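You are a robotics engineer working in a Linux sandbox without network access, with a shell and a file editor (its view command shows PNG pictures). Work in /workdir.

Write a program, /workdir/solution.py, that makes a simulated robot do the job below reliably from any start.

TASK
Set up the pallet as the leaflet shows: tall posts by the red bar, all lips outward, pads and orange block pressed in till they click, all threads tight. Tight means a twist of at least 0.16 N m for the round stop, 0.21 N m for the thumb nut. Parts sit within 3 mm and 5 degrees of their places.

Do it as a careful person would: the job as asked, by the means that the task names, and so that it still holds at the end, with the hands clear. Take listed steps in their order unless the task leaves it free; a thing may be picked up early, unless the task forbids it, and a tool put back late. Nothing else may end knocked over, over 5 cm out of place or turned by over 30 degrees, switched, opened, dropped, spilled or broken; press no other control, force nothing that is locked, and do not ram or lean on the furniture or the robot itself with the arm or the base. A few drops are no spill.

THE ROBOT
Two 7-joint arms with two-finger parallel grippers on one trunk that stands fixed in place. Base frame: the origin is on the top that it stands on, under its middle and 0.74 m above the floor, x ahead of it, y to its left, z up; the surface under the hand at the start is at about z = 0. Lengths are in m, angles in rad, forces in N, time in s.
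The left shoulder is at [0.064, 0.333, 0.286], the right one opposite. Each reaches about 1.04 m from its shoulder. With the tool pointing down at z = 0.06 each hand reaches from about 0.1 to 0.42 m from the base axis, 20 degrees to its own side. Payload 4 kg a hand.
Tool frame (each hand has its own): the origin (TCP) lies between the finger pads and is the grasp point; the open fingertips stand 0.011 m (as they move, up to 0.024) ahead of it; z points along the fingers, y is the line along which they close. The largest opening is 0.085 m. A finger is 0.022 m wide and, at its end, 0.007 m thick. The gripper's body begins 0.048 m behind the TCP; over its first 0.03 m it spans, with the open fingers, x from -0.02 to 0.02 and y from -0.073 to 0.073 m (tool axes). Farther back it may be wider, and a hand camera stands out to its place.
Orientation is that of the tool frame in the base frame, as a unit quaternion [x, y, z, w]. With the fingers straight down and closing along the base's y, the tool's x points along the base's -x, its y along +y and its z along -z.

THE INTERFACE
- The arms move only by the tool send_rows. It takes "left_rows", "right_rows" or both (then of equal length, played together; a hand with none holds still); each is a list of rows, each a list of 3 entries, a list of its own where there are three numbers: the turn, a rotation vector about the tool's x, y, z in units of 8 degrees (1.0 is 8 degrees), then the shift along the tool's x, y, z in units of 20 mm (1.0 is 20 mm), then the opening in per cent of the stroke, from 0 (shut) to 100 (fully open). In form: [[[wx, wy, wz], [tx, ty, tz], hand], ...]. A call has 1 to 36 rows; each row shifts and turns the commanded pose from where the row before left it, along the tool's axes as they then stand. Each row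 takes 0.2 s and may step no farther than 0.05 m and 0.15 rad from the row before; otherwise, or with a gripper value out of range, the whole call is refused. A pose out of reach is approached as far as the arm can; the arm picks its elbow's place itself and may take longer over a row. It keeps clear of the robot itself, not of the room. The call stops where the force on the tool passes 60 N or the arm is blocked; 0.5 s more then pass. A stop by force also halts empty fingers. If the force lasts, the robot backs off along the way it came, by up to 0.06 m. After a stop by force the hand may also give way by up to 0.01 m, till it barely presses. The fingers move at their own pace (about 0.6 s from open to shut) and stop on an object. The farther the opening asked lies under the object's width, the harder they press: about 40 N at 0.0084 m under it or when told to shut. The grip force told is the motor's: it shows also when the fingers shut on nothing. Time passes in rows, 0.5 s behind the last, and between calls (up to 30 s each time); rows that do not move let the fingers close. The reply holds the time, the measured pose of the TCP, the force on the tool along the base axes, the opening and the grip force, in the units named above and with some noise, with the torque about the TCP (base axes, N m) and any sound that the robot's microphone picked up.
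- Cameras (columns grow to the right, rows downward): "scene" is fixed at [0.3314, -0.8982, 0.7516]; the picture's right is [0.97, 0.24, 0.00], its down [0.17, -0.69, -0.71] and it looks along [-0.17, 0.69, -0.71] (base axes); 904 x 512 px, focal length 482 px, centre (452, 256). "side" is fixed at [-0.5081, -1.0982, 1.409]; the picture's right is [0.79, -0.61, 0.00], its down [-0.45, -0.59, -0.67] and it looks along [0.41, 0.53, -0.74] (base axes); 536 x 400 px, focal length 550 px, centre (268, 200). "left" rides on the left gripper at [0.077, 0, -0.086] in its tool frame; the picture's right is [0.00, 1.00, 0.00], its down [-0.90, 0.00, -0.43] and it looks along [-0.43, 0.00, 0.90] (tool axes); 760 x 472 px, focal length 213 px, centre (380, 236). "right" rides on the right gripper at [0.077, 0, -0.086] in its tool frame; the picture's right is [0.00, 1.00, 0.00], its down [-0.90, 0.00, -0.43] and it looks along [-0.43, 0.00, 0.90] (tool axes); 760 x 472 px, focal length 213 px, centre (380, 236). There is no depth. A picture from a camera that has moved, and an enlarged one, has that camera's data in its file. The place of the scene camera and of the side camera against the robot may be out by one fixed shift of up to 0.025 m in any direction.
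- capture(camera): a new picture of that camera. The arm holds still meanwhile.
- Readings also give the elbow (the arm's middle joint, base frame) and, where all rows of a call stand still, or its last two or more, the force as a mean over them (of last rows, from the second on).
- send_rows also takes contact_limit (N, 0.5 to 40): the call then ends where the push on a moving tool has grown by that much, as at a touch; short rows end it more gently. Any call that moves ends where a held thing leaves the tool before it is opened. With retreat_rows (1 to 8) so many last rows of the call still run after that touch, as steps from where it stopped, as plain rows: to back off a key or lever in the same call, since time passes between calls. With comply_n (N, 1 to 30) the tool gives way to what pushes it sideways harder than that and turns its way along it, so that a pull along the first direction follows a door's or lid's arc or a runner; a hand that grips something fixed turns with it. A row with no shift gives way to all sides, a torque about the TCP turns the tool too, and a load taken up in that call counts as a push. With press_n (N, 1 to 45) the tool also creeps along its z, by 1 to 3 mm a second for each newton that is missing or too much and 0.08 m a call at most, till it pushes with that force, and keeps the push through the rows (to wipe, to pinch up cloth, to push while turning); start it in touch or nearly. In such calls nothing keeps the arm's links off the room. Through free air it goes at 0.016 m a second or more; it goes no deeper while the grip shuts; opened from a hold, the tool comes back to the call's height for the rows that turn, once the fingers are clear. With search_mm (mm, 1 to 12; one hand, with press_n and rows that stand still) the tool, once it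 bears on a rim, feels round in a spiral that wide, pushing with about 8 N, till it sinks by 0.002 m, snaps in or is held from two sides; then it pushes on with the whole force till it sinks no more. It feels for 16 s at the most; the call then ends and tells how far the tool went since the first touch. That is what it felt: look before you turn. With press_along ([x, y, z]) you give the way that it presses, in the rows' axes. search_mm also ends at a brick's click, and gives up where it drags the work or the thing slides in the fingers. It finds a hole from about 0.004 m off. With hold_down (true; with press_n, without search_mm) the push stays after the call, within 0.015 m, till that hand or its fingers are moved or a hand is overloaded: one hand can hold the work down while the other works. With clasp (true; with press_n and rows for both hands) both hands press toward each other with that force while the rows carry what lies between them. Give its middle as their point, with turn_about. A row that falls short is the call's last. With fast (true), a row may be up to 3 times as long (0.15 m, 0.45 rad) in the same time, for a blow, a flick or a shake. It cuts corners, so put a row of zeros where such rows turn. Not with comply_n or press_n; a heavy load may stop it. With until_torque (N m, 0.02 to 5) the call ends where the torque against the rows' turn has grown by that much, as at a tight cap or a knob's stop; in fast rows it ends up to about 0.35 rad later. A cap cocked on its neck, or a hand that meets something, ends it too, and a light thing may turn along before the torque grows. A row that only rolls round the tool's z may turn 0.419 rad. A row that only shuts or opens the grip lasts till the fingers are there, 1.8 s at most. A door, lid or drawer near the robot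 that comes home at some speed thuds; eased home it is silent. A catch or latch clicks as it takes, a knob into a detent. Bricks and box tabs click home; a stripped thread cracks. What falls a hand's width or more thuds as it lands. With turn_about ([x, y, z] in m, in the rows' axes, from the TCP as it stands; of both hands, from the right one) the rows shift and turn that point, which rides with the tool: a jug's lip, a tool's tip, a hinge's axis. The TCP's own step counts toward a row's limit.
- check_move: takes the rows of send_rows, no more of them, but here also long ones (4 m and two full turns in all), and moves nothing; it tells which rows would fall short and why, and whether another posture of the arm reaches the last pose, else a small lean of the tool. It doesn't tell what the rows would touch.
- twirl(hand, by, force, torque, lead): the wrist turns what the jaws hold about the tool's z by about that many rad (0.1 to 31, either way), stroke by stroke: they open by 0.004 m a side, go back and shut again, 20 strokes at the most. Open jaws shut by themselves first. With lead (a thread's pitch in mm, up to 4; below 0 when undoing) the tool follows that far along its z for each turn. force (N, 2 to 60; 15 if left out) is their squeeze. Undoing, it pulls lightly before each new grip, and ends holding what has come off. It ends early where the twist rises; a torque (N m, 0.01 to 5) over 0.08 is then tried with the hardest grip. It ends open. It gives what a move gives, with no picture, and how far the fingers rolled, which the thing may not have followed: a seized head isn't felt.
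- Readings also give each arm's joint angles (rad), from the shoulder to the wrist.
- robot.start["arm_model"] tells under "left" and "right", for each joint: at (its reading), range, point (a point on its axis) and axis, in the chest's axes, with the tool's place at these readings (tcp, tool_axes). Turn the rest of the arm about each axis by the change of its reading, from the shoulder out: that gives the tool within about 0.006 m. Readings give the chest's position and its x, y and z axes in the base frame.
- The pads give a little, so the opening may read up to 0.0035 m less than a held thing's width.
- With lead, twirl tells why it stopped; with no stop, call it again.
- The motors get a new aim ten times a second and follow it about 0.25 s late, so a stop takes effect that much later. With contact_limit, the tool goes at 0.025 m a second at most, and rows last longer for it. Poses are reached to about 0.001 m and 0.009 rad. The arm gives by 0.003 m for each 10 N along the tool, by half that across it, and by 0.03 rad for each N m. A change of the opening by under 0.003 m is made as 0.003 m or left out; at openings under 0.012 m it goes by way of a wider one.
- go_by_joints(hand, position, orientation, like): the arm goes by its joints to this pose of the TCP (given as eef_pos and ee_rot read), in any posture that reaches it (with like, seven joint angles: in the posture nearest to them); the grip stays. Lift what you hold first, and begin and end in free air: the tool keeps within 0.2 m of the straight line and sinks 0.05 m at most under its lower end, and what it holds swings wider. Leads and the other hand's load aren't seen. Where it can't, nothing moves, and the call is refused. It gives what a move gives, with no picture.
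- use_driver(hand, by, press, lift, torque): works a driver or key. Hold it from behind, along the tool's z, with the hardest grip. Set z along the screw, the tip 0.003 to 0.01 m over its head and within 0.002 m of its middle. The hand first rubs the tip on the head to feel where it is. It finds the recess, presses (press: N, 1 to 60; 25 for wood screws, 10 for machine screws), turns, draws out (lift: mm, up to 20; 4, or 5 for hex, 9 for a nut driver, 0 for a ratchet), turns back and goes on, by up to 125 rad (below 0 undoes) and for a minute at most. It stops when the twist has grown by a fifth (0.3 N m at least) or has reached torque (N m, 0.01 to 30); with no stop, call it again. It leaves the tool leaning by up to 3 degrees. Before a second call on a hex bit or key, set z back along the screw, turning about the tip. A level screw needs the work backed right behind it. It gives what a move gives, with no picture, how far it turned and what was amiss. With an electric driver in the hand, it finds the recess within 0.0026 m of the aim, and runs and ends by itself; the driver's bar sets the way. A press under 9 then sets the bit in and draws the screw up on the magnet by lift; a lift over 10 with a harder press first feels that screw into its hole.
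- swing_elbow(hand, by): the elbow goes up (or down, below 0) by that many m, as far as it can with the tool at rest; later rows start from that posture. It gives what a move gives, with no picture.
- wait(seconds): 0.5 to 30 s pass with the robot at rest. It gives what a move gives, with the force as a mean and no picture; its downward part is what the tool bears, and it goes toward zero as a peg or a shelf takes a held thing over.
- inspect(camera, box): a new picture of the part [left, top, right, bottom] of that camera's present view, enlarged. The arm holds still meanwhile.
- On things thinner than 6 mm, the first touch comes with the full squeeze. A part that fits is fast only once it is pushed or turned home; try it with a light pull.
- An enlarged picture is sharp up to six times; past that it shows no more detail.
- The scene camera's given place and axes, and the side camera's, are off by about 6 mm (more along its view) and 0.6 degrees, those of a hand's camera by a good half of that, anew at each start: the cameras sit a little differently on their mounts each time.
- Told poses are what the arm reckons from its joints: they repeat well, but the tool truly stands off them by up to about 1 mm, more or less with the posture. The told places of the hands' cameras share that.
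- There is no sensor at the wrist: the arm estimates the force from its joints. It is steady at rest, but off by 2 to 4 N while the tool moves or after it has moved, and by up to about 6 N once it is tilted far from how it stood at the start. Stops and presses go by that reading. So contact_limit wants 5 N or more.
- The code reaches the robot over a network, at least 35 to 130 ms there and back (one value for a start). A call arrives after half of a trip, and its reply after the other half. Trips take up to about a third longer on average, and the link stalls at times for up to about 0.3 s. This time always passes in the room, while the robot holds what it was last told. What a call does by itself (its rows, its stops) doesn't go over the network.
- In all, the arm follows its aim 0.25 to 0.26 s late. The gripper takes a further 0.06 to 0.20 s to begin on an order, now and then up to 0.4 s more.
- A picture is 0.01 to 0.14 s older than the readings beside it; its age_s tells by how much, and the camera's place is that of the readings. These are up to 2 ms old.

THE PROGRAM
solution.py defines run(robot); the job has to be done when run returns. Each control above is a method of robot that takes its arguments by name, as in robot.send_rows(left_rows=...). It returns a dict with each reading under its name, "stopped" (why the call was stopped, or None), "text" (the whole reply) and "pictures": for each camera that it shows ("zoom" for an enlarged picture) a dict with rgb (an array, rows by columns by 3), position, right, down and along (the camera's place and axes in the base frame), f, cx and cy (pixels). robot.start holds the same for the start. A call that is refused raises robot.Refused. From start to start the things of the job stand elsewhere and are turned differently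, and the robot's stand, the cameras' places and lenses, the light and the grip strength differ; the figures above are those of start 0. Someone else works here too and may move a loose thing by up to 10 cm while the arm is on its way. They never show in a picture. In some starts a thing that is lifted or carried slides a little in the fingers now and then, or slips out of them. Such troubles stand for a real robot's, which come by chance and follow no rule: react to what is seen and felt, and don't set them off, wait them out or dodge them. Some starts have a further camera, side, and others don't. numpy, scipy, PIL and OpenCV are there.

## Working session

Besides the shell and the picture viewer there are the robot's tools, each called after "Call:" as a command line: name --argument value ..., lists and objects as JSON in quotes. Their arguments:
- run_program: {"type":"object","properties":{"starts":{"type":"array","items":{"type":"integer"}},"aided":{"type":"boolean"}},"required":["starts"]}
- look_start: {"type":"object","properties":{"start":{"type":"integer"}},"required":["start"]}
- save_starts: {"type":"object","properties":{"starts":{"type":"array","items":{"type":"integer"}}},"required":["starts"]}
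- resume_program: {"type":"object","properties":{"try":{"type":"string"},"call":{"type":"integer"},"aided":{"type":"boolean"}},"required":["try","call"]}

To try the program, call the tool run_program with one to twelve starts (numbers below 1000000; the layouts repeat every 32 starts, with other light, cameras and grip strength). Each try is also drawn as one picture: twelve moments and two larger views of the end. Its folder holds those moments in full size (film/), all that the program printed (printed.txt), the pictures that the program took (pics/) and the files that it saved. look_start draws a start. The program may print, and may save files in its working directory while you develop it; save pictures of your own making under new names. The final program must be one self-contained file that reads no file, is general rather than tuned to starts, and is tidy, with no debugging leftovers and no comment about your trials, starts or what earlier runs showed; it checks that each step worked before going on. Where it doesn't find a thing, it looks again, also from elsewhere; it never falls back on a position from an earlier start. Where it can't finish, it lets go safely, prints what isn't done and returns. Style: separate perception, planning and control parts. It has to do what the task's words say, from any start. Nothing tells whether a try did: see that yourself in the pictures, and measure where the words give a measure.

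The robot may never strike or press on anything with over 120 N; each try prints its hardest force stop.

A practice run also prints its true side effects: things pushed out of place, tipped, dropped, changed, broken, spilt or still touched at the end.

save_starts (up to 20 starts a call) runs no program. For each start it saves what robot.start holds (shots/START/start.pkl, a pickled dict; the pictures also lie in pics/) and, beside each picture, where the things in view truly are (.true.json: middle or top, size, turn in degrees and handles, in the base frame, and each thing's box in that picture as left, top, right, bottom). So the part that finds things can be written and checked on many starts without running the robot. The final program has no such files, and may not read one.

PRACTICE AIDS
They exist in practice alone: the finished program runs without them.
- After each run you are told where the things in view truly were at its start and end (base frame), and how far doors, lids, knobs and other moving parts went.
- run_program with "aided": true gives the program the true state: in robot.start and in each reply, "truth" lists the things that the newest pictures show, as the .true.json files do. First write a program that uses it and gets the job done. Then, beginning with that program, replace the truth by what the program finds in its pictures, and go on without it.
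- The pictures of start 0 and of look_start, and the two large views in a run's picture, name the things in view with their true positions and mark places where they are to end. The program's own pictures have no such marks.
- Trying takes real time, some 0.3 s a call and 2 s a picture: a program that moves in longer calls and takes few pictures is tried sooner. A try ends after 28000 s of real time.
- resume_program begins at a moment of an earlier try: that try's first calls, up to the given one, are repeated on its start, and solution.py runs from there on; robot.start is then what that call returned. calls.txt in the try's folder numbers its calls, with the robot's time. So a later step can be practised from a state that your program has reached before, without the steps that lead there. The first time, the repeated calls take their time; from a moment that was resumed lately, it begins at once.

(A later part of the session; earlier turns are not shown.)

```bash
cd /workdir && cat src/42_grasp.py src/50_control.py
```

```text
DOWN = np.diag([-1.0, 1, -1])
SLACK_MM, FINGER_DEPTH_MM = 10, 38
BACK_OFF, RISE, DUMP_HEIGHT = 0.05, 0.065, 0.15


@dataclass
class Grasps:
    """Poses of the tool in a part's frame, with the width between the fingers (mm) and how poor the hold is."""
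    poses: np.ndarray
    widths: np.ndarray
    costs: np.ndarray

    def __getitem__(self, which):
        return Grasps(self.poses[which], self.widths[which], self.costs[which])


def tip_places(contact, body, axes, floors, offset):
    """The best places for the fingertips (mm) on the contact points, for each way of keeping off the floors."""
    reach = np.abs(contact).max() + 14
    tips = ground_grid((offset - 14, -reach), (offset + 14.1, reach), 1 + (reach > 30)).reshape(-1, 3)[:, [0, 2, 1]]
    local = (body @ axes)[None] - tips[:, None]
    tips = tips[~((np.abs(local[..., 0]) < 22) & (local[..., 2] < -FINGER_DEPTH_MM)).any(1)]
    local = (contact @ axes)[None] - tips[:, None]
    inside = np.minimum(11 - np.abs(local[..., 0]), -local[..., 2])
    cover, bite = ramp(inside, 0, 3), inside.max(1)
    middle = cover @ contact / np.maximum(cover.sum(1), 1e-6)[:, None]
    costs = (3 * ramp(bite, 7, 1.5) ** 2 + (1 - cover.sum(1) / cover.sum(1).max(initial=1e-6)) ** 2
             + np.abs(middle[:, 0]) / 25 + np.where(bite < 2.5, np.inf, 0))
    ends = np.stack([(tips + side * 11 * X) @ axes.T for side in (1, -1)])
    clear = [level - (ends @ normal).max(0) for normal, level in floors if normal @ axes[:, 2] > 0.45]
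    limits = [np.all([room >= need for room, need in zip(clear, needs)], 0)
              for needs in itertools.product((-np.inf, -2, 2.3), repeat=len(clear))]
    limits += [np.where(inside > 0, -local[..., 2], 0).max(1) <= depth for depth in (7.1, 16)]
    aimed = costs + (0.2 if offset else 0.01) * np.abs(tips[:, 0] - offset)
    chosen = {np.where(fits, aimed, np.inf).argmin() for fits in limits if np.isfinite(costs[fits]).any()}
    return [(tips[k] @ axes.T, costs[k]) for k in sorted(chosen)]


@functools.cache
def grasps_for(name):
    """A part's grasps: each of its pinches, come at from all round the closing axis."""
    kind, found = KINDS[name], []
    for axis, width, middle, breadth, height, extra in kind.pinches:
        pinch = pose(middle * MM, frame(X if abs(axis[2]) else Z, axis))
        contact = np.array([(u, 0, v) for u in np.linspace(-breadth, breadth, 2 * int(breadth / 3) + 1)
                            for v in np.linspace(-height, height, 15)])
        body = np.unique(np.round(apply(inverse(pinch), kind.shape.solids.skin(4 * MM)) * (1, 0, 1) / MM), axis=0)
        floors = [(normal, (body @ normal).max()) for normal in (X, -X, Z, -Z)]
        if kind.shape.corners[:, 2].min() < -MM < MM < middle[2]:
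            floors.append((-Z, middle[2]))
        for step in range(24 if kind.shape.folds == 1 or middle[1] else 13):
            axes = rot(step * np.pi / 12 * Y) @ DOWN
            for offset in (0, 0.36 * max(breadth, 11), -0.36 * max(breadth, 11))[:1 if step % 6 else 3]:
                for tip, cost in tip_places(contact, body, axes, floors, offset):
                    tool = pinch @ pose(tip * MM - fingertip(width * MM) * axes[:, 2], axes)
                    found += [(either, width, cost + extra) for either in (tool, tool @ turn(Z, np.pi))]
    return Grasps(*map(np.array, zip(*found)))


def set_down(name, place):
    """The poses in which a part can be left at a place on the bench, and how shaky each is."""
    shape, options = SHAPES[name], []
    for up, shaky in KINDS[name].rests:
        axes = frame(up, np.eye(3)[np.abs(up).argmin()]).T
        for yaw in circle(8 if shape.folds or not up[2] else 1):
            R = rot(yaw * Z) @ axes
            options.append((pose(place - R @ shape.middle * (1, 1, 0) - (shape.corners @ R[2]).min() * Z, R), shaky))
    return options


def free_places(scene, thing, count):
    """Roomy places on the bench, in easy reach, the best first."""
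    ground = scene.ground(0.02, 0.09)
    room = (scene.bulk(thing) + scene.trunk).distance(ground + 0.012 * Z, 0.11)
    reach = np.array([np.linalg.norm((ground - arm.kinematics.shoulder)[:, :2], axis=1) for arm in scene.arms])
    worth = (20 * room - 4 * np.abs(reach - 0.45).min(0) - ramp(np.abs(reach - 0.46).max(0), 0.15, 0.3)
             - np.linalg.norm(ground - thing.middle, axis=1) - 3 * ramp(apply(inverse(scene.bench), ground)[:, 0], 0.1, 0.3))
    worth[room < min(thing.shape.radius + 0.02, 0.05)] = -np.inf
    places = []
    while len(places) < count and np.isfinite(worth.max()):
        places.append(ground[worth.argmax()])
        away = np.linalg.norm(ground - places[-1], axis=1)
        worth = np.where(away < 0.07, -np.inf, worth - 0.5 * ramp(away, 0.3, 0))
    return places


@dataclass
class Reach:
    """How an arm gets at a part: the tool's pose there, and its postures when drawn back and when raised."""
    arm: Arm
    tool: np.ndarray
    drawn_back: np.ndarray
    raised: np.ndarray


class Stop:
    """A pose that a part may have on its way, and what it costs each arm to hold it there with each grasp."""

    def __init__(self, spaces, shape, T, grasps, cost=0.0, fussy=0.5, drop=0.0, rise=RISE, rough=False):
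        self.spaces, self.pose, self.grasps, self.cost, self.rise = spaces, T, grasps, cost, rise
        tools = (T @ shape.twins(12 if rough else 24))[:, None] @ grasps.poses
        self.tools, costs = tools, np.full((len(spaces),) + tools.shape[:2], np.inf)
        self.falls = np.zeros(tools.shape[:2])
        lean = np.arccos(np.clip(-tools[..., 2, 2], -1, 1))
        for width in np.unique(grasps.widths).tolist():
            where = np.nonzero((lean < 1.06) & (grasps.widths == width))
            skin = hand_skin(width + SLACK_MM, 0.011 if rough else 0.005, width)
            lift = np.maximum(1.7 * MM - apply(tools[where], skin[ConvexHull(skin).vertices])[..., 2].min(1), 0)
            tools[where], self.falls[where] = shifted(tools[where], lift[:, None] * Z), lift
            where, lift = tuple(index[lift <= drop] for index in where), lift[lift <= drop]
            arms = np.array([space.postures(tools[where], False, SWIVELS[:3] if rough else SWIVELS)[1] for space in spaces])
            for space, own, total in zip(spaces, arms, costs):
                room = np.zeros(len(own))
                room[np.isfinite(own)] = space.hand_room(tools[where][np.isfinite(own)], skin, floor=False)
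                total[where] = (own + np.where(room > 1.2 * MM, 2 * ramp(room, 6 * MM, MM) ** 2, np.inf) + 0.4 * lift / MM
                                + 0.8 * lean[where] + fussy * (lean[where] / 0.8) ** 2 + 1.5 * ramp(lean[where], 0.8, 1.05))
        self.options = costs

    @property
    def costs(self):
        return self.options.min(1)

    @property
    def costs_to_take(self):
        return np.where(self.falls > 0.3 * MM, np.inf, self.options).min(1)

    def reach(self, arm, grasp):
        """Checks the best way for that arm and grasp in full; strikes it out and gives None if it fails."""
        space, width = self.spaces[arm], int(self.grasps.widths[grasp])
        twin = self.options[arm, :, grasp].argmin()
        tool = self.tools[twin, grasp]
        back = tool @ pose(np.linspace(0, -BACK_OFF, 7)[:, None] * Z)
        up = shifted(tool, np.linspace(0, self.rise, 9)[:, None] * Z)
        if (space.hand_room(back, hand_skin(width + SLACK_MM, 0.004), floor=False).min() > MM
                and space.hand_room(up, hand_skin(width, 0.004), floor=False).min() > MM):
            for swivel in SWIVELS:
                (q,), (cost,) = space.postures(tool[None], swivels=(swivel,))
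                ways = [space.glide(q, line[::2]) if cost < 2.5 else [] for line in (back, up)]
                if [len(way) for way in ways] == [4, 5]:
                    return Reach(space.arm, tool, ways[0][-1], ways[1][-1])
        self.options[arm, twin, grasp] = np.inf
        return None


REGRASP = 4.0


class Route:
    """Plans how a part gets to its seat, if need be by setting it down and taking it anew."""

    def __init__(self, scene, thing, seat, shunned=()):
        """Without a seat, the part is only to be cleared out of the way."""
        self.scene, self.thing, self.seat = scene, thing, seat
        self.kind, self.grasps = KINDS[thing.kind], grasps_for(thing.kind)
        self.spaces = [scene.space(arm, thing, parked=True) for arm in scene.arms]
        self.places, self.stops, self.values, self.next = free_places(scene, thing, 12), [], np.zeros(0), -1
        self.goal = self._goal(self.grasps) if seat is not None else None
        self.start = Stop(self.spaces, thing.shape, thing.pose, self.grasps, drop=0.4 * MM)
        for arm, tool in shunned:
            alike = ramp(angle_between(self.start.tools, tool), 1.0, 0.2) * (np.linalg.norm(tool[:3, 3] - thing.middle) < 0.06)
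            self.start.options[scene.arms.index(arm)] += 3 * alike

    def _goal(self, grasps):
        return Stop(self.spaces, self.thing.shape, self.seat, grasps, fussy=self.kind.fussy, rise=RISE + self.kind.entry * MM / 2)

    def _stop(self, T, shaky, grasps):
        drop = 5 * MM if shaky < 1 else MM
        return Stop(self.spaces, self.thing.shape, T, grasps, shaky + REGRASP, drop=drop, rough=True)

    def _widen(self, count):
        """Takes more places to set the part down into account, and finds what remains to be done from each."""
        self.stops += [self._stop(T, shaky, self.grasps) for place in self.places[:count]
                       for T, shaky in set_down(self.thing.kind, place)]
        self.places = self.places[count:]
        self.values = np.array([np.inf if self.goal else stop.cost for stop in self.stops])
        for _ in range(3 if self.goal else 0):
            onward = self._onward().min(0) + self.grasps.costs
            self.values = np.array([stop.cost + (stop.costs_to_take + onward).min() for stop in self.stops])

    def _onward(self):
        """For each stop and, last, the seat: the cost of bringing the part there with each grasp, and on."""
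        last = self.goal.costs if self.goal else np.full(self.start.costs.shape, np.inf)
        return np.array([stop.costs + value for stop, value in zip(self.stops, self.values)] + [last])

    def first_leg(self):
        """How to pick the part up: the reach, the grasp, and the cost of the whole route; None if there is none."""
        for count, good in ((0, 1.7 * REGRASP), (3, 3.2 * REGRASP), (4, 6 * REGRASP), (5, np.inf)):
            self._widen(count)
            for _ in range(300):
                totals = self._onward() + self.start.costs + self.grasps.costs
                k, arm, grasp = np.unravel_index(totals.argmin(), totals.shape)
                if not totals.min() < good:
                    break
                pick = self.start.reach(arm, grasp)
                if pick and (self.stops + [self.goal])[k].reach(arm, grasp):
                    log("plan", pick.arm.side, "direct" if k == len(self.stops) else eul(self.stops[k].pose), "cost", totals.min().round(1),
                        "grasp", eul(self.grasps.poses[grasp]), self.grasps.costs[grasp].round(1), "pick", self.start.costs[arm, grasp].round(1))
                    self.next = k
                    return pick, self.grasps[[grasp]], totals.min()
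        return None

    def second_leg(self, arm, held):
        """Where to take the part as it is now held: the reach, and whether that is at the seat."""
        index = self.scene.arms.index(arm)

        def choices():
            if self.goal and self.next == len(self.stops):
                yield self._goal(held), True
            for count in (0 if self.stops else 3, 9):
                self._widen(count)
                for k in np.argsort(np.minimum(self.values, 99) + [stop.costs[index].min() for stop in self.stops]
                                    - 99 * (np.arange(len(self.stops)) == self.next)):
                    yield self._stop(self.stops[k].pose, self.stops[k].cost - REGRASP, held), False

        for stop, is_seat in choices():
            while np.isfinite(stop.costs[index, 0]):
                reach = stop.reach(index, 0)
                if reach:
                    return reach, is_seat
        return None, False


def plan_turning(scene, thing, seat):
    """How to screw a part down from above: the arm, its posture, the tool on the seated part, and the stroke."""
    kind, step, best = KINDS[thing.kind], np.pi / 12, (0, None)
    width, top = kind.pinches[0][1], kind.shape.corners[:, 2].max()
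    level = top - min(0.68 * top, 0.022) + fingertip(width * MM)
    tools = seat @ pose(level * Z, rot(-circle(24)[:, None] * Z) @ DOWN)
    for arm in scene.arms:
        space = scene.space(arm, thing, parked=True)
        skin = hand_skin(width + 16, 0.004, width)
        room = np.min([space.hand_room(shifted(tools, height * Z), skin) for height in (0, 0.015, 0.035)], 0)
        postures, costs = space.postures(tools)
        for first in np.flatnonzero(np.isfinite(costs)):
            arc = (first + np.arange(13)) % 24
            arc = arc[:np.append(room[arc] > 2.5 * MM, False).argmin()]
            way = space.glide(postures[first], tools[arc])
            stroke = min((len(way) - 2) * step, 2.5, 2.5 - abs(way[-1][6]) + len(way) * step) if way else 0
            raised = space.glide(postures[first], shifted(tools[first], np.array([0.03, 0.06])[:, None] * Z))
            worth = stroke - 0.4 * costs[first] - 0.2 * abs(way[len(way) // 2][6]) + 2 if stroke > 0.4 else 0
            if worth > best[0] and len(raised) == 2:
                best = worth, (arm, raised[-1], tools[first], stroke)
    return best[1]


def plan_dump(scene, arm, thing):
    """A posture with the hand straight down, well over a free place."""
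    tools = pose(np.array(free_places(scene, thing, 5))[:, None] + DUMP_HEIGHT * Z, rot(circle(8)[:, None] * Z) @ DOWN).reshape(-1, 4, 4)
    space = scene.space(arm, thing, parked=True)
    postures, costs = space.postures(tools)
    low = shifted(tools, (0.04 - DUMP_HEIGHT) * Z)
    costs += np.arange(len(tools)) / 16 + np.where(space.hand_room(low, hand_skin(85, 0.01), floor=False) > 0.01, 0, np.inf)
    return postures[costs.argmin()] if np.isfinite(costs.min()) else None


def plan_push(scene, thing):
    """How to press on a part's top with the shut fingers."""
    top = thing.shape.corners[:, 2].max()
    poses = [pose((offset * MM, 0, top)) @ turn(Y, lean) @ pose(fingertip(0) * Z, DOWN)
             for offset in (0, 4, -4) for lean in (0, 0.25, -0.25)]
    pushes = Grasps(np.array(poses), np.zeros(len(poses), int), np.zeros(len(poses)))
    stop = Stop([scene.space(arm, thing, parked=True) for arm in scene.arms], thing.shape, thing.pose, pushes)
    while np.isfinite(stop.costs.min()):
        reach = stop.reach(*np.unravel_index(stop.costs.argmin(), stop.costs.shape))
        if reach:
            return reach
    return None


def next_leg(scene, kind, seat, shunned):
    """The route of the loose part of that kind that is easiest to mount, or of one that is in the way, and its first leg."""
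    loose = [thing for thing in scene.things if thing.kind in KINDS and not thing.base]
    wanted = [thing for thing in loose if thing.kind == kind]
    legs = []
    for thing in wanted:
        route = Route(scene, thing, seat, shunned)
        legs.append((route, route.first_leg()))
        if legs[-1][1] and legs[-1][1][2] < 0.7 * REGRASP:
            break
    legs = [(route, leg) for route, leg in legs if leg]
    if legs:
        return min(legs, key=lambda item: item[1][2])
    places = np.array([thing.middle for thing in wanted] + [seat[:3, 3]])
    for thing in sorted(loose, key=lambda thing: np.linalg.norm(places - thing.middle, axis=1).min()):
        route = Route(scene, thing, None, shunned)
        leg = thing not in wanted and route.first_leg()
        if leg:
            return route, leg
    raise Trouble(f"no way to take the {kind}")


# =============================================================================
# Control
# =============================================================================

class Trouble(Exception):
    """A step did not go as planned; place is where things may no longer be as the scene has them."""

    def __init__(self, what, place=None):
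        super().__init__(what)
        self.place = place


class Driver:
    """Moves the arms, takes their pictures, and keeps their state up to date."""

    def __init__(self, robot):
        self.robot, self.rng = robot, np.random.default_rng(0)
        start = robot.start
        self.arms = [Arm(side, Kinematics(start["arm_model"][side], np.array(start["chest position"]))) for side in SIDES]
        self.scene = Scene(self.arms)
        self.asked = {arm: STROKE for arm in self.arms}
        self.mounts = {name: Mount() for name in start["pictures"]}
        self.heard, self.settled, self.working = "", True, None
        self._read(start)
        self.first_views = {name: self._view(name, picture) for name, picture in start["pictures"].items()}

    def _read(self, reply):
        for arm in self.arms:
            arm.q = np.array(reply[f"{arm.side}_joint angles"])
            arm.tool = pose(reply[f"{arm.side}_eef_pos"], Rotation.from_quat(reply[f"{arm.side}_ee_rot"]).as_matrix())
            arm.gap = reply[f"{arm.side}_finger_gap"]
            arm.force = np.array(reply.get(f"{arm.side}_mean force", reply[f"{arm.side}_force"]))
        self.heard += str(reply.get("heard", ""))
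        self.settled = False
        return reply.get("stopped")

    def _view(self, camera, picture):
        screens = self.scene.robot()
        return View(picture, self.mounts[camera], screens[screens.distances(np.array([picture["position"]]))[:, 0] > 0.008])

    def settle(self):
        if not self.settled:
            self._read(self.robot.wait(seconds=0.5))
            self.settled = True

    def pixels(self, arm, points):
        """Where points lie in the whole picture of a hand's camera."""
        lens = self.first_views[arm.side]
        local = apply(inverse(arm.tool @ CAMERA @ lens.mount.error), points)
        return lens.centre + lens.f * local[:, :2] / np.maximum(local[:, 2:], 0.01)

    def zoom(self, arm, pixels, spare=8):
        """An enlarged picture that takes in those pixels."""
        self.settle()
        size = self.first_views[arm.side].size
        low, high = np.clip(pixels.min(0) - spare, 0, size), np.clip(pixels.max(0) + spare, 0, size)
        half = size / 2 * max(((high - low) / size).max(), 1 / 6)
        middle = np.clip((low + high) / 2, half, size - half)
        corners = np.round(np.concatenate([middle - half, middle + half])).astype(int).tolist()
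        return self._view(arm.side, self.robot.inspect(camera=arm.side, box=corners)["pictures"]["zoom"])

    def picture(self, arm, points):
        self.settle()
        return self.zoom(arm, self.pixels(arm, points))

    def row(self, arm, step=np.eye(4)):
        return [(Rotation.from_matrix(step[:3, :3]).as_rotvec() / np.radians(8)).tolist(), (step[:3, 3] / 0.02).tolist(),
                float(np.clip(100 * self.asked[arm] / STROKE, 0, 100))]

    def rows_to(self, arm, target, speed, spin=0.12):
        count = max(np.linalg.norm((target - arm.tool)[:3, 3]) / (0.2 * speed), angle_between(arm.tool, target) / spin)
        way = between(arm.tool, target, np.linspace(0, 1, int(count) + 2))
        return [self.row(arm, step) for step in inverse(way[:-1]) @ way[1:]]

    def send(self, arm, rows, **options):
        """Plays the rows, and tells why they were stopped, if they were."""
        for k in range(0, len(rows), 36):
            stopped = self._read(self.robot.send_rows(**{f"{arm.side}_rows": rows[k:k + 36]}, **options))
            if stopped:
                return stopped
        return None

    def glide(self, arm, target, speed=0.1, **options):
        return self.send(arm, self.rows_to(arm, target, speed), **options)

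    def aim(self, arm, target):
        """Takes up the last bit of the way to a pose."""
        for _ in range(2):
            if np.linalg.norm((target - arm.tool)[:3, 3]) > 0.3 * MM or angle_between(arm.tool, target) > 0.006:
                self.glide(arm, target, 0.03)

    def press(self, arm, force, rows=8, **options):
        """Presses straight down."""
        return self.send(arm, [self.row(arm)] * rows, press_n=force, press_along=(-arm.tool[2, :3]).tolist(), **options)

    def twirl(self, arm, **options):
        stopped = self._read(self.robot.twirl(hand=arm.side, **options))
        self.asked[arm] = arm.gap
        return stopped

    def grip(self, arm, gap):
        self.asked[arm] = gap
        self.send(arm, [self.row(arm)])

    def travel(self, arm, goal, points=None, without=()):
        """Goes by the joints to a posture, round whatever is in the way."""
        points = hand_skin(round(arm.gap / MM), 0.012) if points is None else points
        for _ in range(3):
            way = self.scene.space(arm, *without).path(goal, points, self.rng)
            if way is None:
                break
            try:
                for posture in way:
                    self._hop(arm, posture)
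                return
            except self.robot.Refused as refusal:
                log("refused", refusal)
        raise Trouble(f"no way for the {arm.side} arm")

    def _hop(self, arm, goal):
        """One straight move of the joints, halved till the tool keeps near its straight line."""
        tools = arm.kinematics.forward(np.linspace(arm.q, goal, 9))
        places = tools[:, :3, 3]
        if (np.linalg.norm(places - np.linspace(places[0], places[-1], 9), axis=1).max() > 0.08
                or places[:, 2].min() < places[[0, -1], 2].min() - 0.02 or np.abs(goal - arm.q)[:6].max() > 1.5):
            self._hop(arm, (arm.q + goal) / 2)
            return self._hop(arm, goal)
        stopped = self._read(self.robot.go_by_joints(
            hand=arm.side, position=places[-1].tolist(), like=goal.tolist(),
            orientation=Rotation.from_matrix(tools[-1, :3, :3]).as_quat().tolist()))
        log("hop", arm.side, "dq", np.abs(arm.q - goal).max().round(2), "dp", (np.linalg.norm(arm.tool[:3, 3] - places[-1]) * 1e3).round(1), stopped)
        if stopped:
            raise Trouble(f"the {arm.side} arm was stopped: {stopped}")

    def park(self, arm):
        """Takes an arm up and out of the way."""
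        if np.abs(arm.q[:6] - PARKED).max() > 0.3:
            space, up = self.scene.space(arm), shifted(arm.tool, np.array([0, 0.03, 0.06])[:, None] * Z)
            room = space.hand_room(up, hand_skin(round(arm.gap / MM), 0.012))
            if arm.tool[2, 3] < 0.13 and len(space.glide(arm.q, up)) == 3 and room.min() >= min(room[0], 0.01):
                self.glide(arm, up[-1])
            self.travel(arm, arm.parked().q)

    def take_turn(self, arm):
        for other in self.arms:
            if other is not arm:
                self.park(other)
        self.working = arm

    def stand(self, arms, targets, earlier, distance, **options):
        """Takes the camera of one of the arms to where it sees the targets well, and tells which."""
        choices = [choice for arm in arms for choice in stances(self.scene, arm, targets, earlier, distance, self.rng, **options)]
        for _, arm, posture in sorted(choices, key=lambda choice: -choice[0] * (1.6 if choice[1] is self.working else 1)):
            try:
                self.take_turn(arm)
                self.travel(arm, posture)
                self.settle()
                return arm
            except Trouble as trouble:
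                log("stand", trouble)
        raise Trouble("no place to look from")
```

```bash
cd /workdir && cat src/51_survey.py src/52_handle.py
```

```text
class Lookout:
    """Finds the things on the bench with the hands' cameras, and keeps the scene true."""

    def __init__(self, driver):
        self.driver, self.scene = driver, driver.scene

    def survey(self):
        """Finds the room, the large things and then every part."""
        driver, scene = self.driver, self.scene
        scene.bench = find_bench(list(driver.first_views.values()))
        for arm in driver.arms:
            driver.glide(arm, shifted(arm.tool, max(scene.unexplored + 0.05 - arm.tool[2, 3], 0) * Z))
        ground, views = scene.ground(0.05, 0.04), []
        for arm in driver.arms:
            self._overlook([arm], ground, views, 3)
        scene.bench, scene.doubt = fit(BENCH_TOP, scene.bench, views, (40, 25, 15, 8), LEVEL, doubt=2 * MM)[0], 0.01
        self._add_large(["leaflet"], views)
        self._add_large(["deck"], views)
        scene.unexplored = 0.1
        self._calibrate(views)
        self._add_large(["pad board", "post holder"], views)
        self._complete(scene.ground(0.005, 0.01), views)

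    def _overlook(self, arms, ground, views, count, distance=0.5):
        """Adds views of the ground from some places, each in enlarged quarters."""
        for _ in range(count):
            arm = self.driver.stand(arms, ground, views, distance)
            size = self.driver.first_views[arm.side].size
            pixels = self.driver.pixels(arm, ground)
            pixels = pixels[((pixels > 0) & (pixels < size)).all(1)]
            quarters = (pixels > size / 2) @ (1, 2) * (np.ptp(pixels, axis=0) > 0.55 * size).any()
            views += [self.driver.zoom(arm, pixels[quarters == k], 25) for k in range(4) if (quarters == k).sum() > 4]

    def _add_large(self, kinds, views):
        for _ in range(4):
            while kinds:
                thing = max((find_large(kind, views, self.scene) for kind in kinds), key=lambda t: t.score * t.shape.radius)
                log("large", thing.kind, round(thing.score, 2), eul(thing.pose))
                if thing.score < 0.36:
                    break
                self.scene.things.append(thing)
                kinds.remove(thing.kind)
            if not kinds:
                return
            self._overlook(self.driver.arms, thing.corners[::4] * (1, 1, 0), views, 1)
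            self._overlook(self.driver.arms, self.scene.ground(0.05, 0.04), views, 1)
        raise Trouble(f"the {kinds[0]} was not found")

    def _calibrate(self, views):
        """Learns how each hand's camera sits, from the deck as it looks from several sides."""
        driver, deck = self.driver, self.scene.deck
        targets = apply(deck.pose, DECK.points[DECK.points[:, 2] > -MM][::12]) + MM * Z
        for arm in sorted(driver.arms, key=lambda arm: arm is not driver.working):
            close = []
            for _ in range(4):
                driver.stand([arm], targets, close, 0.26, variety=0.7)
                close.append(driver.picture(arm, deck.corners))
            deck.pose, score = fit(DECK, deck.pose, close, (9, 6, 4, 3, 2, 1.2, 0.8, 0.6), (0.02, 0.02, 0.7 * MM, 0.001, 0.001, 0.5),
                                   doubt=0.35 * MM, mount=driver.mounts[arm.side])
            log("calibrated", eul(deck.pose), round(score, 2), (twist_between(np.eye(4), driver.mounts[arm.side].error) * 1e3).round(1))
            if score < 0.6:
                raise Trouble("the deck does not look as it should")
            deck.pose = pose((*deck.pose[:2, 3], DECK_TOP), frame(Z, deck.pose[:3, 1]))
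            views += close

    def _complete(self, ground, views):
        """Finds the parts that are missing from the scene: on that ground, then anywhere."""
        scene = self.scene
        for attempt in range(7):
            spots = find_spots(scene.missing(), ground, views, scene, attempt)
            log("spots", [(s.colour, (s.place * 1e3).round().astype(int).tolist()) for s in spots])
            self._study(spots)
            views += [view for spot in spots for view in spot.views]
            self._identify([spot for spot in spots if len(spot.views) >= 2], max(0.78 - 0.06 * attempt, 0.58))
            if not scene.missing():
                scene.unexplored = 0
                return
            if attempt:
                ground = scene.ground(0.005, 0.01)
            self._overlook(self.driver.arms, ground[::len(ground) // 300 + 1], views, 2, 0.4)
        raise Trouble(f"not found: {', '.join(scene.missing())}")

    def _study(self, spots):
        """Takes close views of each spot from several sides."""
        for _ in range(4 + len(spots)):
            wanted = [spot for spot in spots if len(spot.views) < 3]
            if not wanted:
                break
            earlier = [view for spot in wanted for view in spot.views]
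            arm = self.driver.stand(self.driver.arms, np.array([spot.place for spot in wanted]), earlier, 0.3)
            eye = (arm.tool @ CAMERA)[:3, 3]
            screens = self.scene.screens() + self.scene.robot()
            screens = screens[screens.distances(eye[None])[:, 0] > 0.008]
            for spot in spots:
                size = max(shape.radius for shape in SHAPES.values() if shape.colour == spot.colour)
                around = spot.place + np.concatenate([ring(size, 0, 8), [size * Z, 0 * Z]])
                pixels = self.driver.pixels(arm, around)
                if (len(spot.views) < 5 and np.linalg.norm(spot.place - eye) < 0.42 and screens.hide(around, eye).mean() < 0.35
                        and self.driver.first_views[arm.side].inside(pixels).mean() > 0.7):
                    spot.views.append(self.driver.zoom(arm, pixels))

    def _identify(self, spots, least):
        """Adds the parts that lie at the spots to the scene, the surest first."""
        scene, found = self.scene, []
        for spot in spots:
            kinds = [kind for kind in dict.fromkeys(scene.missing()) if SHAPES[kind].colour == spot.colour]
            found.append(recognise(spot, kinds, scene))
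            log("found", found[-1].kind, round(found[-1].score, 2), eul(found[-1].pose), [v.number for v in spot.views])
        for thing in sorted(found, key=by_score, reverse=True):
            if thing.score > least and thing.kind in scene.missing() and scene.bulk().distance(thing.middle[None])[0] > 0:
                scene.things.append(thing)

    def review(self, place):
        """Looks over the surroundings of a place, and finds again whatever has left its own."""
        driver, scene = self.driver, self.scene
        for arm in driver.arms:
            driver.park(arm)
        scene.unexplored = 0.1
        ground, views = scene.around(place, 0.22), []
        self._overlook(driver.arms, ground[::len(ground) // 200 + 1], views, 2, 0.38)
        for thing in [thing for thing in scene.things if thing.kind in LARGE]:
            if moved_large(thing, views, scene):
                self._find_again(thing, views)
        for thing in [thing for thing in scene.things if thing.kind in KINDS and not thing.base]:
            if sum(gone(thing, view, scene) for view in views) > 0:
                log("gone", thing.kind)
                scene.things.remove(thing)
        self._complete(ground, views)

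    def _find_again(self, thing, views):
        """Finds a large thing that has been moved, with what is mounted on it."""
        scene = self.scene
        load = [thing] + [other for other in scene.things if thing is scene.deck and other.base]
        scene.things[:] = [other for other in scene.things if other not in load]
        try:
            self._add_large([thing.kind], views)
            T = scene.things.pop().pose
        finally:
            scene.things += load
        scene.move(thing, T)

    def confirm(self, arm, thing):
        """From close by, checks that nothing has been moved, and finds a part's pose exactly."""
        driver, scene = self.driver, self.scene
        whole = driver.zoom(arm, np.array([(0, 0), driver.first_views[arm.side].size]))
        missed = [other for other in scene.things if other.kind in KINDS and not other.base and gone(other, whole, scene)]
        if missed:
            self.lose(missed[0])
        view = driver.picture(arm, thing.corners)
        T, score = track(thing, view, scene, RESTING)
        log("confirm", thing.kind, round(score, 2), view.number, (twist_between(thing.pose, T) * 1e3).round(1))
        if score < 0.6:
            self.lose(thing)
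        thing.pose = T

    def lose(self, thing):
        if thing.kind in KINDS and thing in self.scene.things:
            self.scene.things.remove(thing)
        raise Trouble(f"the {thing.kind} is not where it was", thing.middle)

    def locate(self, base, view):
        """The pose of the deck or of a post on it as that view shows it; the scene follows."""
        scene, deck = self.scene, self.scene.deck
        T, score = max((track(deck, view, scene, STANDING, reach=reach) for reach in (2, 6)), key=lambda found: found[1])
        log("locate deck", round(score, 2), view.number, (twist_between(deck.pose, T) * 1e3).round(1))
        if score < 0.5:
            self.lose(deck)
        scene.move(deck, T)
        seen = T
        if base is not deck:
            seen, score = track(base, view, scene, MOUNTED, reach=2)
            log("locate post", round(score, 2), (twist_between(base.pose, seen) * 1e3).round(1))
        scene.move(deck, pose((*T[:2, 3], DECK_TOP), frame(Z, T[:3, 1])))
        return seen


@dataclass
class Load:
    """A part in a hand; grasp holds the tool's pose in the part's frame as it was last seen."""
    arm: Arm
    thing: Thing
    grasp: Grasps

    @property
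    def width(self):
        return self.grasp.widths[0] * MM

    @property
    def pose(self):
        return self.arm.tool @ inverse(self.grasp.poses[0])

    def tool_for(self, T):
        return T @ self.grasp.poses[0]


class Handler:
    """The hands' skills: each checks that it worked, and raises Trouble if it did not."""

    def __init__(self, driver, lookout):
        self.driver, self.lookout, self.scene = driver, lookout, driver.scene
        self.load = None

    def pick(self, thing, reach, grasp):
        driver, arm, width, planned = self.driver, reach.arm, grasp.widths[0] * MM, thing.pose
        driver.take_turn(arm)
        driver.grip(arm, width + SLACK_MM * MM)
        driver.travel(arm, reach.drawn_back)
        self.lookout.confirm(arm, thing)
        away, turned = thing.shape.difference(thing.pose, planned)
        if away > 3 * MM or turned > 0.12:
            raise Trouble(f"the {thing.kind} has shifted")
        tool = thing.pose @ inverse(planned) @ reach.tool
        driver.glide(arm, tool @ pose(-0.035 * Z), 0.05)
        stopped = driver.glide(arm, tool, 0.025, contact_limit=9)
        log("descent", stopped, (twist_between(tool, arm.tool) * 1e3).round(1), arm.force)
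        if np.linalg.norm((tool - arm.tool)[:3, 3]) > 2.5 * MM:
            self._withdraw(arm)
            self.lookout.lose(thing)
        if not stopped:
            driver.aim(arm, tool)
        held = inverse(thing.pose) @ arm.tool
        driver.grip(arm, 0)
        log("gripped", thing.kind, round(arm.gap * 1e3, 1), arm.force)
        self.load = Load(arm, thing, replace(grasp, poses=held[None]))
        if abs(arm.gap + MM - width) > 3.5 * MM:
            self.let_go()
            self.lookout.lose(thing)
        thing.base = None
        driver.glide(arm, shifted(arm.tool, 0.016 * Z), 0.03)
        self._still_held(driver.glide(arm, shifted(tool, RISE * Z)))
        self._look_at_load()

    def _withdraw(self, arm):
        self.driver.glide(arm, arm.tool @ pose(-BACK_OFF * Z), 0.06)

    def let_go(self):
        load, self.load = self.load, None
        load.thing.pose = load.pose
        self.driver.grip(load.arm, load.arm.gap + 0.5 * SLACK_MM * MM)
        self.driver.grip(load.arm, load.width + SLACK_MM * MM)
        self._withdraw(load.arm)

    def _still_held(self, stopped=None):
        load = self.load
        load.thing.pose = load.pose
        if stopped:
            log("stopped", stopped, load.arm.gap)
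            self.driver.settle()
        if load.arm.gap < 2 * MM:
            self.load = None
            self.lookout.lose(load.thing)
        if abs(load.arm.gap + MM - load.width) > 5 * MM:
            self.dump()

    def dump(self):
        """Lowers a part that is held in an unknown way till it touches the bench, and leaves it there."""
        load, self.load = self.load, None
        driver, arm, thing = self.driver, load.arm, load.thing
        hanging = rod((0, 0, 0), (0, 0, 0.02 + 1.6 * thing.shape.radius), 0.7 * thing.shape.radius, 1).skin(0.01)
        posture = plan_dump(self.scene, arm, thing)
        try:
            driver.glide(arm, shifted(arm.tool, max(DUMP_HEIGHT - arm.tool[2, 3], 0) * Z))
            if posture is not None:
                driver.travel(arm, posture, np.concatenate([hand_skin(round(arm.gap / MM), 0.012), hanging]), [thing])
                driver.glide(arm, shifted(arm.tool, (0.032 - arm.tool[2, 3]) * Z), 0.012, contact_limit=5)
        finally:
            log("dumped at", eul(arm.tool))
            driver.grip(arm, 0.06)
            thing.pose = pose(arm.tool[:3, 3])
            self._withdraw(arm)
            self.lookout.lose(thing)

    def _look_at_load(self, *also):
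        """Finds how the part now sits in the fingers; gives the picture, which also takes in the given points."""
        load, thing = self.load, self.load.thing
        self.driver.settle()
        self._still_held()
        view = self.driver.picture(load.arm, np.concatenate([thing.corners, *also]))
        T, score = in_hand(thing, load.arm.tool, view, self.scene)
        log("in hand", round(score, 2), view.number, (twist_between(inverse(load.arm.tool) @ thing.pose @ pose(axes=(inverse(thing.pose) @ load.arm.tool)[:3, :3]), inverse(load.arm.tool) @ T @ pose(axes=(inverse(thing.pose) @ load.arm.tool)[:3, :3])) * 1e3).round(1), round(load.arm.gap * 1e3, 1))
        if score < 0.45:
            self.dump()
        thing.pose = T
        load.grasp = replace(load.grasp, poses=(inverse(T) @ load.arm.tool)[None])
        return view

    def _carry(self, posture):
        load = self.load
        part = apply(inverse(load.grasp.poses[0]), load.thing.shape.solids.skin(0.008))
        try:
            self.driver.travel(load.arm, posture, np.concatenate([hand_skin(int(load.grasp.widths[0]), 0.012), part]), [load.thing])
        finally:
            self._still_held()

    def _bring(self, reach):
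        """Carries the part to over where the reach sets it; gives that pose, or None if it has slid meanwhile."""
        load = self.load
        before = load.grasp.poses[0]
        self._carry(reach.raised)
        self._look_at_load()
        away, turned = load.thing.shape.difference(inverse(before), inverse(load.grasp.poses[0]))
        return reach.tool @ inverse(before) if away < 1.5 * MM and turned < 0.08 else None

    def put_down(self, reach):
        """Sets the part on the bench; tells whether it did."""
        driver, arm, thing = self.driver, reach.arm, self.load.thing
        T = self._bring(reach)
        if T is None:
            return False
        tool = self.load.tool_for(T)
        driver.glide(arm, shifted(tool, 0.012 * Z))
        self._still_held(driver.glide(arm, tool, 0.012, contact_limit=6))
        log("put", (twist_between(tool, arm.tool) * 1e3).round(1), arm.force)
        self.let_go()
        thing.pose = shifted(thing.pose, -thing.corners[:, 2].min() * Z)
        self.lookout.confirm(arm, thing)
        return True

    def insert(self, reach, base, seat):
        """Puts the part into its seat on the base and lets go; tells whether it did."""
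        driver, arm, load, thing = self.driver, reach.arm, self.load, self.load.thing
        kind, before = KINDS[thing.kind], base.pose
        T = self._bring(reach)
        if T is None:
            return False
        seat = thing.shape.twin_near(seat, inverse(before) @ T)
        around = apply(seat, ring(0.075, 0, 8)) * (1, 1, 0) - (base.pose[2, 3] - DECK_TOP) * Z
        goal = self.lookout.locate(base, driver.picture(arm, apply(base.pose, around))) @ seat
        for attempt in range(3):
            hover = (kind.entry + 5) * MM * Z
            self._still_held(driver.glide(arm, shifted(load.tool_for(goal), hover), 0.06))
            view = self._look_at_load(apply(base.pose, around))
            goal = self.lookout.locate(base, view) @ seat
            driver.aim(arm, shifted(load.tool_for(goal), hover - 2.5 * MM * Z))
            driver.heard = ""
            if self._lower(goal, kind):
                self.let_go()
                return True
        self._still_held(driver.glide(arm, shifted(arm.tool, 0.04 * Z)))
        raise Trouble(f"the {thing.kind} does not go in")

    def _lower(self, goal, kind):
        """Presses the part down, feeling for the hole if need be; tells whether it went in."""
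        driver, arm, load = self.driver, self.load.arm, self.load
        bias = float(np.clip(arm.force[2], -4, 6))

        def press(force, **options):
            for _ in range(6):
                z = arm.tool[2, 3]
                stopped = driver.press(arm, force + bias, **options)
                self._still_held(stopped)
                log("press", force, options, "off", ((load.pose - goal)[:3, 3] * 1e3).round(1), arm.force, driver.heard, stopped)
                if z - arm.tool[2, 3] < 0.5 * MM or arm.force[2] > 0.8 * force + bias or options:
                    break
            return (load.pose - goal)[2, 3] < (kind.sunk + 1) * MM

        if not (press(7) or press(9, search_mm=4)):
            return False
        for force in (20, 30) if kind.clicks else ():
            if not driver.heard:
                press(force)
        return True

    def push_home(self, thing):
        """Presses a part in with the shut fingers."""
        driver, reach = self.driver, plan_push(self.scene, thing)
        if reach is None:
            raise Trouble(f"the {thing.kind} cannot be pressed")
        arm = reach.arm
        driver.take_turn(arm)
        driver.grip(arm, 0)
        driver.travel(arm, reach.raised)
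        driver.glide(arm, shifted(reach.tool, 0.008 * Z), 0.06)
        for force in (8, 22, 35):
            if not driver.heard:
                driver.press(arm, force, 10)
                log("push", force, ((arm.tool - reach.tool)[:3, 3] * 1e3).round(1), arm.force, driver.heard)
        self._withdraw(arm)

    def height_over(self, arm, thing, base, seat):
        """How far a part stands over its seat, if it is on it at all; the scene follows."""
        around = apply(base.pose @ seat, ring(0.075, 0, 8)) * (1, 1, 0) + DECK_TOP * Z
        view = self.driver.picture(arm, np.concatenate([around, thing.corners]))
        goal = self.lookout.locate(base, view) @ seat
        T, score = on_seat(thing, goal, view, self.scene)
        log("on seat", thing.kind, round(score, 2), view.number, (twist_between(goal, T) * 1e3).round(1))
        if score < 0.5:
            self.lookout.lose(thing)
        height = (T - goal)[2, 3]
        thing.pose = base.pose @ shifted(seat, max(height, 0) * Z)
        return height, goal

    def screw(self, thing, base, seat):
        """Turns a part down its stud till it is tight; gives the arm that did."""
        driver, kind = self.driver, KINDS[thing.kind]
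        plan = plan_turning(self.scene, thing, base.pose @ seat)
        if plan is None:
            raise Trouble(f"the {thing.kind} cannot be turned")
        arm, posture, tool, stroke = plan
        grip = inverse(base.pose @ seat) @ tool
        driver.take_turn(arm)
        driver.grip(arm, (kind.pinches[0][1] + 16) * MM)
        driver.travel(arm, posture)
        _, goal = self.height_over(arm, thing, base, seat)
        tool, tight = goal @ grip, 0
        driver.glide(arm, shifted(tool, 0.04 * Z))
        driver.glide(arm, tool, 0.025, contact_limit=9)
        driver.aim(arm, tool)
        for _ in range(int(2 * np.pi * (kind.entry + 3) / kind.pitch / stroke) + 2):
            stopped = driver.twirl(arm, by=stroke, force=18, torque=kind.torque, lead=kind.pitch)
            log("twirl", stopped, ((arm.tool - tool)[:3, 3] * 1e3).round(1), round(angle_between(arm.tool, tool), 2), round(arm.gap * 1e3, 1), driver.heard)
            tight = tight + 1 if "rose to the torque" in str(stopped) else 0
            if tight == 2 or arm.gap < 0.01:
                break
            driver.send(arm, driver.rows_to(arm, tool, 0.05, 0.14))
        self._withdraw(arm)
        if tight < 2:
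            raise Trouble(f"the {thing.kind} does not get tight")
        return arm
```

```bash
cd /workdir && cat src/53_job.py exp/dbg.py exp/full.py tools/build.py tools/lg.py tools/v.py
```

```text
# The leaflet's steps: the kind of part and its seat on the deck (mm, and the turn that puts a lip outward).
DECK_STEPS = [("block", (-8, 0, 0), 0), ("bar", (-128, 0, 10), 0), ("nut", (-128, 28, 20), 0), ("nut", (-128, -28, 20), 0),
              ("stop", (112, 0, 0), 0), ("tall post", (-68, 56, 0), 0), ("tall post", (-68, -56, 0), np.pi),
              ("short post", (52, 56, 0), 0), ("short post", (52, -56, 0), np.pi)]
PAD_SEATS = {"tall post": pose((0, -3 * MM, 52 * MM)), "short post": pose((0, -3 * MM, 30 * MM))}


class Job:
    """Works through the leaflet's steps, and sets right what goes wrong on the way."""

    def __init__(self, robot):
        self.driver = Driver(robot)
        self.scene, self.lookout = self.driver.scene, Lookout(self.driver)
        self.handler = Handler(self.driver, self.lookout)
        self.todo = [kind for kind, _, _ in DECK_STEPS] + ["pad"] * KINDS["pad"].count

    def do(self):
        self.lookout.survey()
        for kind, place, angle in DECK_STEPS:
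            self._step(kind, self.scene.deck, pose(np.array(place) * MM, rot(angle * Z)))
        for post in [thing for kind in PAD_SEATS for thing in self.scene.of_kind(kind)]:
            self._step("pad", post, PAD_SEATS[post.kind])

    def _step(self, kind, base, seat):
        shunned, unsure = [], None
        log("=====", kind)
        for _ in range(16):
            try:
                self._unload()
                if unsure is not None:
                    self.lookout.review(unsure)
                    unsure = None
                thing = self._seated(kind, base, seat) or self._move(kind, base, seat, shunned)
                if thing:
                    self._fasten(thing, base, seat)
                    self.todo.remove(kind)
                    return
            except Trouble as trouble:
                log("TROUBLE", kind, trouble)
                unsure = unsure if trouble.place is None else trouble.place
        raise Trouble(f"the {kind} could not be mounted")

    def _seated(self, kind, base, seat):
        """The part that already stands on that seat, if one does."""
        for thing in self.scene.of_kind(kind):
            away, turned = thing.shape.difference(thing.pose, base.pose @ seat)
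            if not thing.base and away < (KINDS[kind].sunk + 2) * MM and turned < 0.15:
                return thing
        return None

    def _move(self, kind, base, seat, shunned):
        """Picks a part up and takes it one leg of its route; gives it if it is then on the seat."""
        route, (reach, grasp, _) = next_leg(self.scene, kind, base.pose @ seat, shunned)
        shunned.append((reach.arm, reach.tool))
        self.handler.pick(route.thing, reach, grasp)
        for _ in range(4):
            load = self.handler.load
            reach, is_seat = route.second_leg(load.arm, load.grasp)
            if reach is None:
                break
            if self.handler.insert(reach, base, seat) if is_seat else self.handler.put_down(reach):
                return load.thing if is_seat else None
        raise Trouble(f"the {kind} cannot be set down as it is held")

    def _fasten(self, thing, base, seat):
        handler, kind, arm = self.handler, KINDS[thing.kind], self.driver.working
        height, _ = handler.height_over(arm, thing, base, seat)
        if kind.pitch:
            height, _ = handler.height_over(handler.screw(thing, base, seat), thing, base, seat)
        elif kind.clicks and not self.driver.heard or height > 1.2 * MM:
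            handler.push_home(thing)
            height, _ = handler.height_over(self.driver.working, thing, base, seat)
        if height > 1.2 * MM:
            raise Trouble(f"the {thing.kind} is not home")
        thing.pose, thing.base = base.pose @ thing.shape.twin_near(seat, inverse(base.pose) @ thing.pose), base

    def _unload(self):
        """Sets down whatever is still held."""
        while load := self.handler.load:
            reach, _ = Route(self.scene, load.thing, None).second_leg(load.arm, load.grasp)
            if reach is None:
                self.handler.dump()
            self.handler.put_down(reach)

    def clear(self):
        """Lets go, and takes both hands away."""
        self._unload()
        for arm in self.driver.arms:
            self.driver.park(arm)


def run(robot):
    job = Job(robot)
    for work in (job.do, job.clear):
        try:
            work()
        except (Trouble, robot.Refused) as trouble:
            print(f"Stopped: {trouble}.")
    print(f"Not done: {', '.join(job.todo)}." if job.todo else "The pallet is set up.")
import pickle,time,traceback,warnings
warnings.simplefilter("ignore")
np.set_printoptions(precision=3,suppress=True,linewidth=200)
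LOGF=open('log.txt','w'); CLOCK=[0.0]; T0=time.time()
def log(*a):
    print(f'{CLOCK[0]:.0f}s/{time.time()-T0:.0f}',*a,file=LOGF,flush=True)
def eul(T): return f"{(T[:3,3]*1e3).round(1)}{Rotation.from_matrix(T[:3,:3]).as_euler('xyz',degrees=True).round(1)}"
_read0=Driver._read
def _read1(self,reply):
    CLOCK[0]=reply['time_s']; return _read0(self,reply)
Driver._read=_read1
REC=[]
_view0=Driver._view
def _view1(self,camera,picture):
    v=_view0(self,camera,picture); v.number=len(REC)
    REC.append(dict(camera=camera,time=CLOCK[0],pic={k:(cv2.imencode('.png',x)[1] if k=='rgb' else x) for k,x in picture.items()},
        screens=(v.screens.poses,v.screens.halves,v.screens.rounds),arms=[(a.q,a.tool,a.gap) for a in self.arms],mount=v.mount.error.copy()))
    return v
Driver._view=_view1
def dump(robot,**extra):
    pickle.dump(dict(rec=REC,start={k:v for k,v in robot.start.items() if k!='pictures'},**extra),open('rec.pkl','wb'))
_run0=run
JOB=[]
_init0=Job.__init__
def _init1(self,robot): _init0(self,robot); JOB.append(self)
Job.__init__=_init1
def run(robot):
    try: _run0(robot)
    except Exception: log(traceback.format_exc()); print('CRASH')
    finally:
        sc=JOB[0].scene; log('end'); dump(robot,things=[(t.kind,t.pose,t.score) for t in sc.things],bench=sc.bench)
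"""build.py [exp.py [max_prefix]] : concatenates src/*.py (and an experiment) into solution.py"""
import sys,glob,os
top=sys.argv[2] if len(sys.argv)>2 else '99'
s=''.join(open(f).read() for f in sorted(glob.glob('/workdir/src/*.py')) if os.path.basename(f)[:2]<=top)
if len(sys.argv)>1:
    for f in sys.argv[1].split(','): s+='\n\n'+open(f).read()
open('/workdir/solution.py','w').write(s)
compile(s,'solution.py','exec')
print(len(s.splitlines()),'lines')
"""lg.py run [from to] [-a]: the log without the routine lines"""
import sys,re,glob
a=[x for x in sys.argv[1:] if not x.startswith('-')]; full='-a' in sys.argv
lo,hi=(float(a[1]),float(a[2])) if len(a)>2 else (0,1e9)
for d in sorted(glob.glob('/workdir/runs/'+a[0])):
  print('##',d.split('/')[-1]); t=0
  for l in open(d+'/log.txt'):
    m=re.match(r'(\d+)s/\d+ (.*)',l)
    if not m:
        if lo<=t<=hi: print(l.rstrip()[:200])
        continue
    t,r=int(m[1]),m[2]
    if not lo<=t<=hi: continue
    r=re.sub(r'\s+',' ',r).replace('[ ','[').replace(' ]',']').strip()
    w=r.split()
    if w[0]=='flips' and '-f' not in sys.argv: continue
    if w[0]=='hop' and w[-1]=='None' and float(w[3])<0.3 and float(w[5])<5: continue
    if r.startswith('twirl None') and '-t' not in sys.argv: continue
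    if not full:
        sc=re.search(r' (-?[01]\.\d+) ',r); s=float(sc[1]) if sc else 1
        if w[0] in('large','calibrated') and s>0.55 or w[0] in('found','confirm') and s>0.78: continue
        if w[0] in('in','locate','on') and s>0.7: continue
        if w[0] in('gripped','put','=====','spots','end','large?','firm') or r.startswith('descent None') or r.startswith('twirl the twist at the wrist rose'): continue
        if w[0]=='press' and 'search' not in r and r.endswith('None') and w[1]!='30': continue
        if w[0]=='plan' and float(re.search(r'cost (\S+)',r)[1])<10: continue
    print(t,r[:170])
"""v.py run cols scale n1 n2 ... -> view/v.png : recorded views"""
import sys,pickle,cv2,numpy as np
from PIL import Image
run,cols,scale=sys.argv[1],int(sys.argv[2]),float(sys.argv[3])
d=pickle.load(open(f'/workdir/runs/{run}/rec.pkl','rb')); ims=[]
for n in sys.argv[4:]:
    r=d['rec'][int(n)]; im=cv2.imdecode(r['pic']['rgb'],1); im=cv2.resize(im,(int(760*scale),int(472*scale)),interpolation=cv2.INTER_AREA)
    cv2.putText(im,f"{n} t{r['time']:.0f} gap {r['arms'][r['camera']=='right'][2]*1e3:.0f}",(3,14),0,0.45,(255,255,0),1,cv2.LINE_AA); ims.append(im)
while len(ims)%cols: ims.append(ims[0]*0)
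Image.fromarray(np.vstack([np.hstack(ims[k:k+cols]) for k in range(0,len(ims),cols)])).save('/workdir/view/v.png')
```

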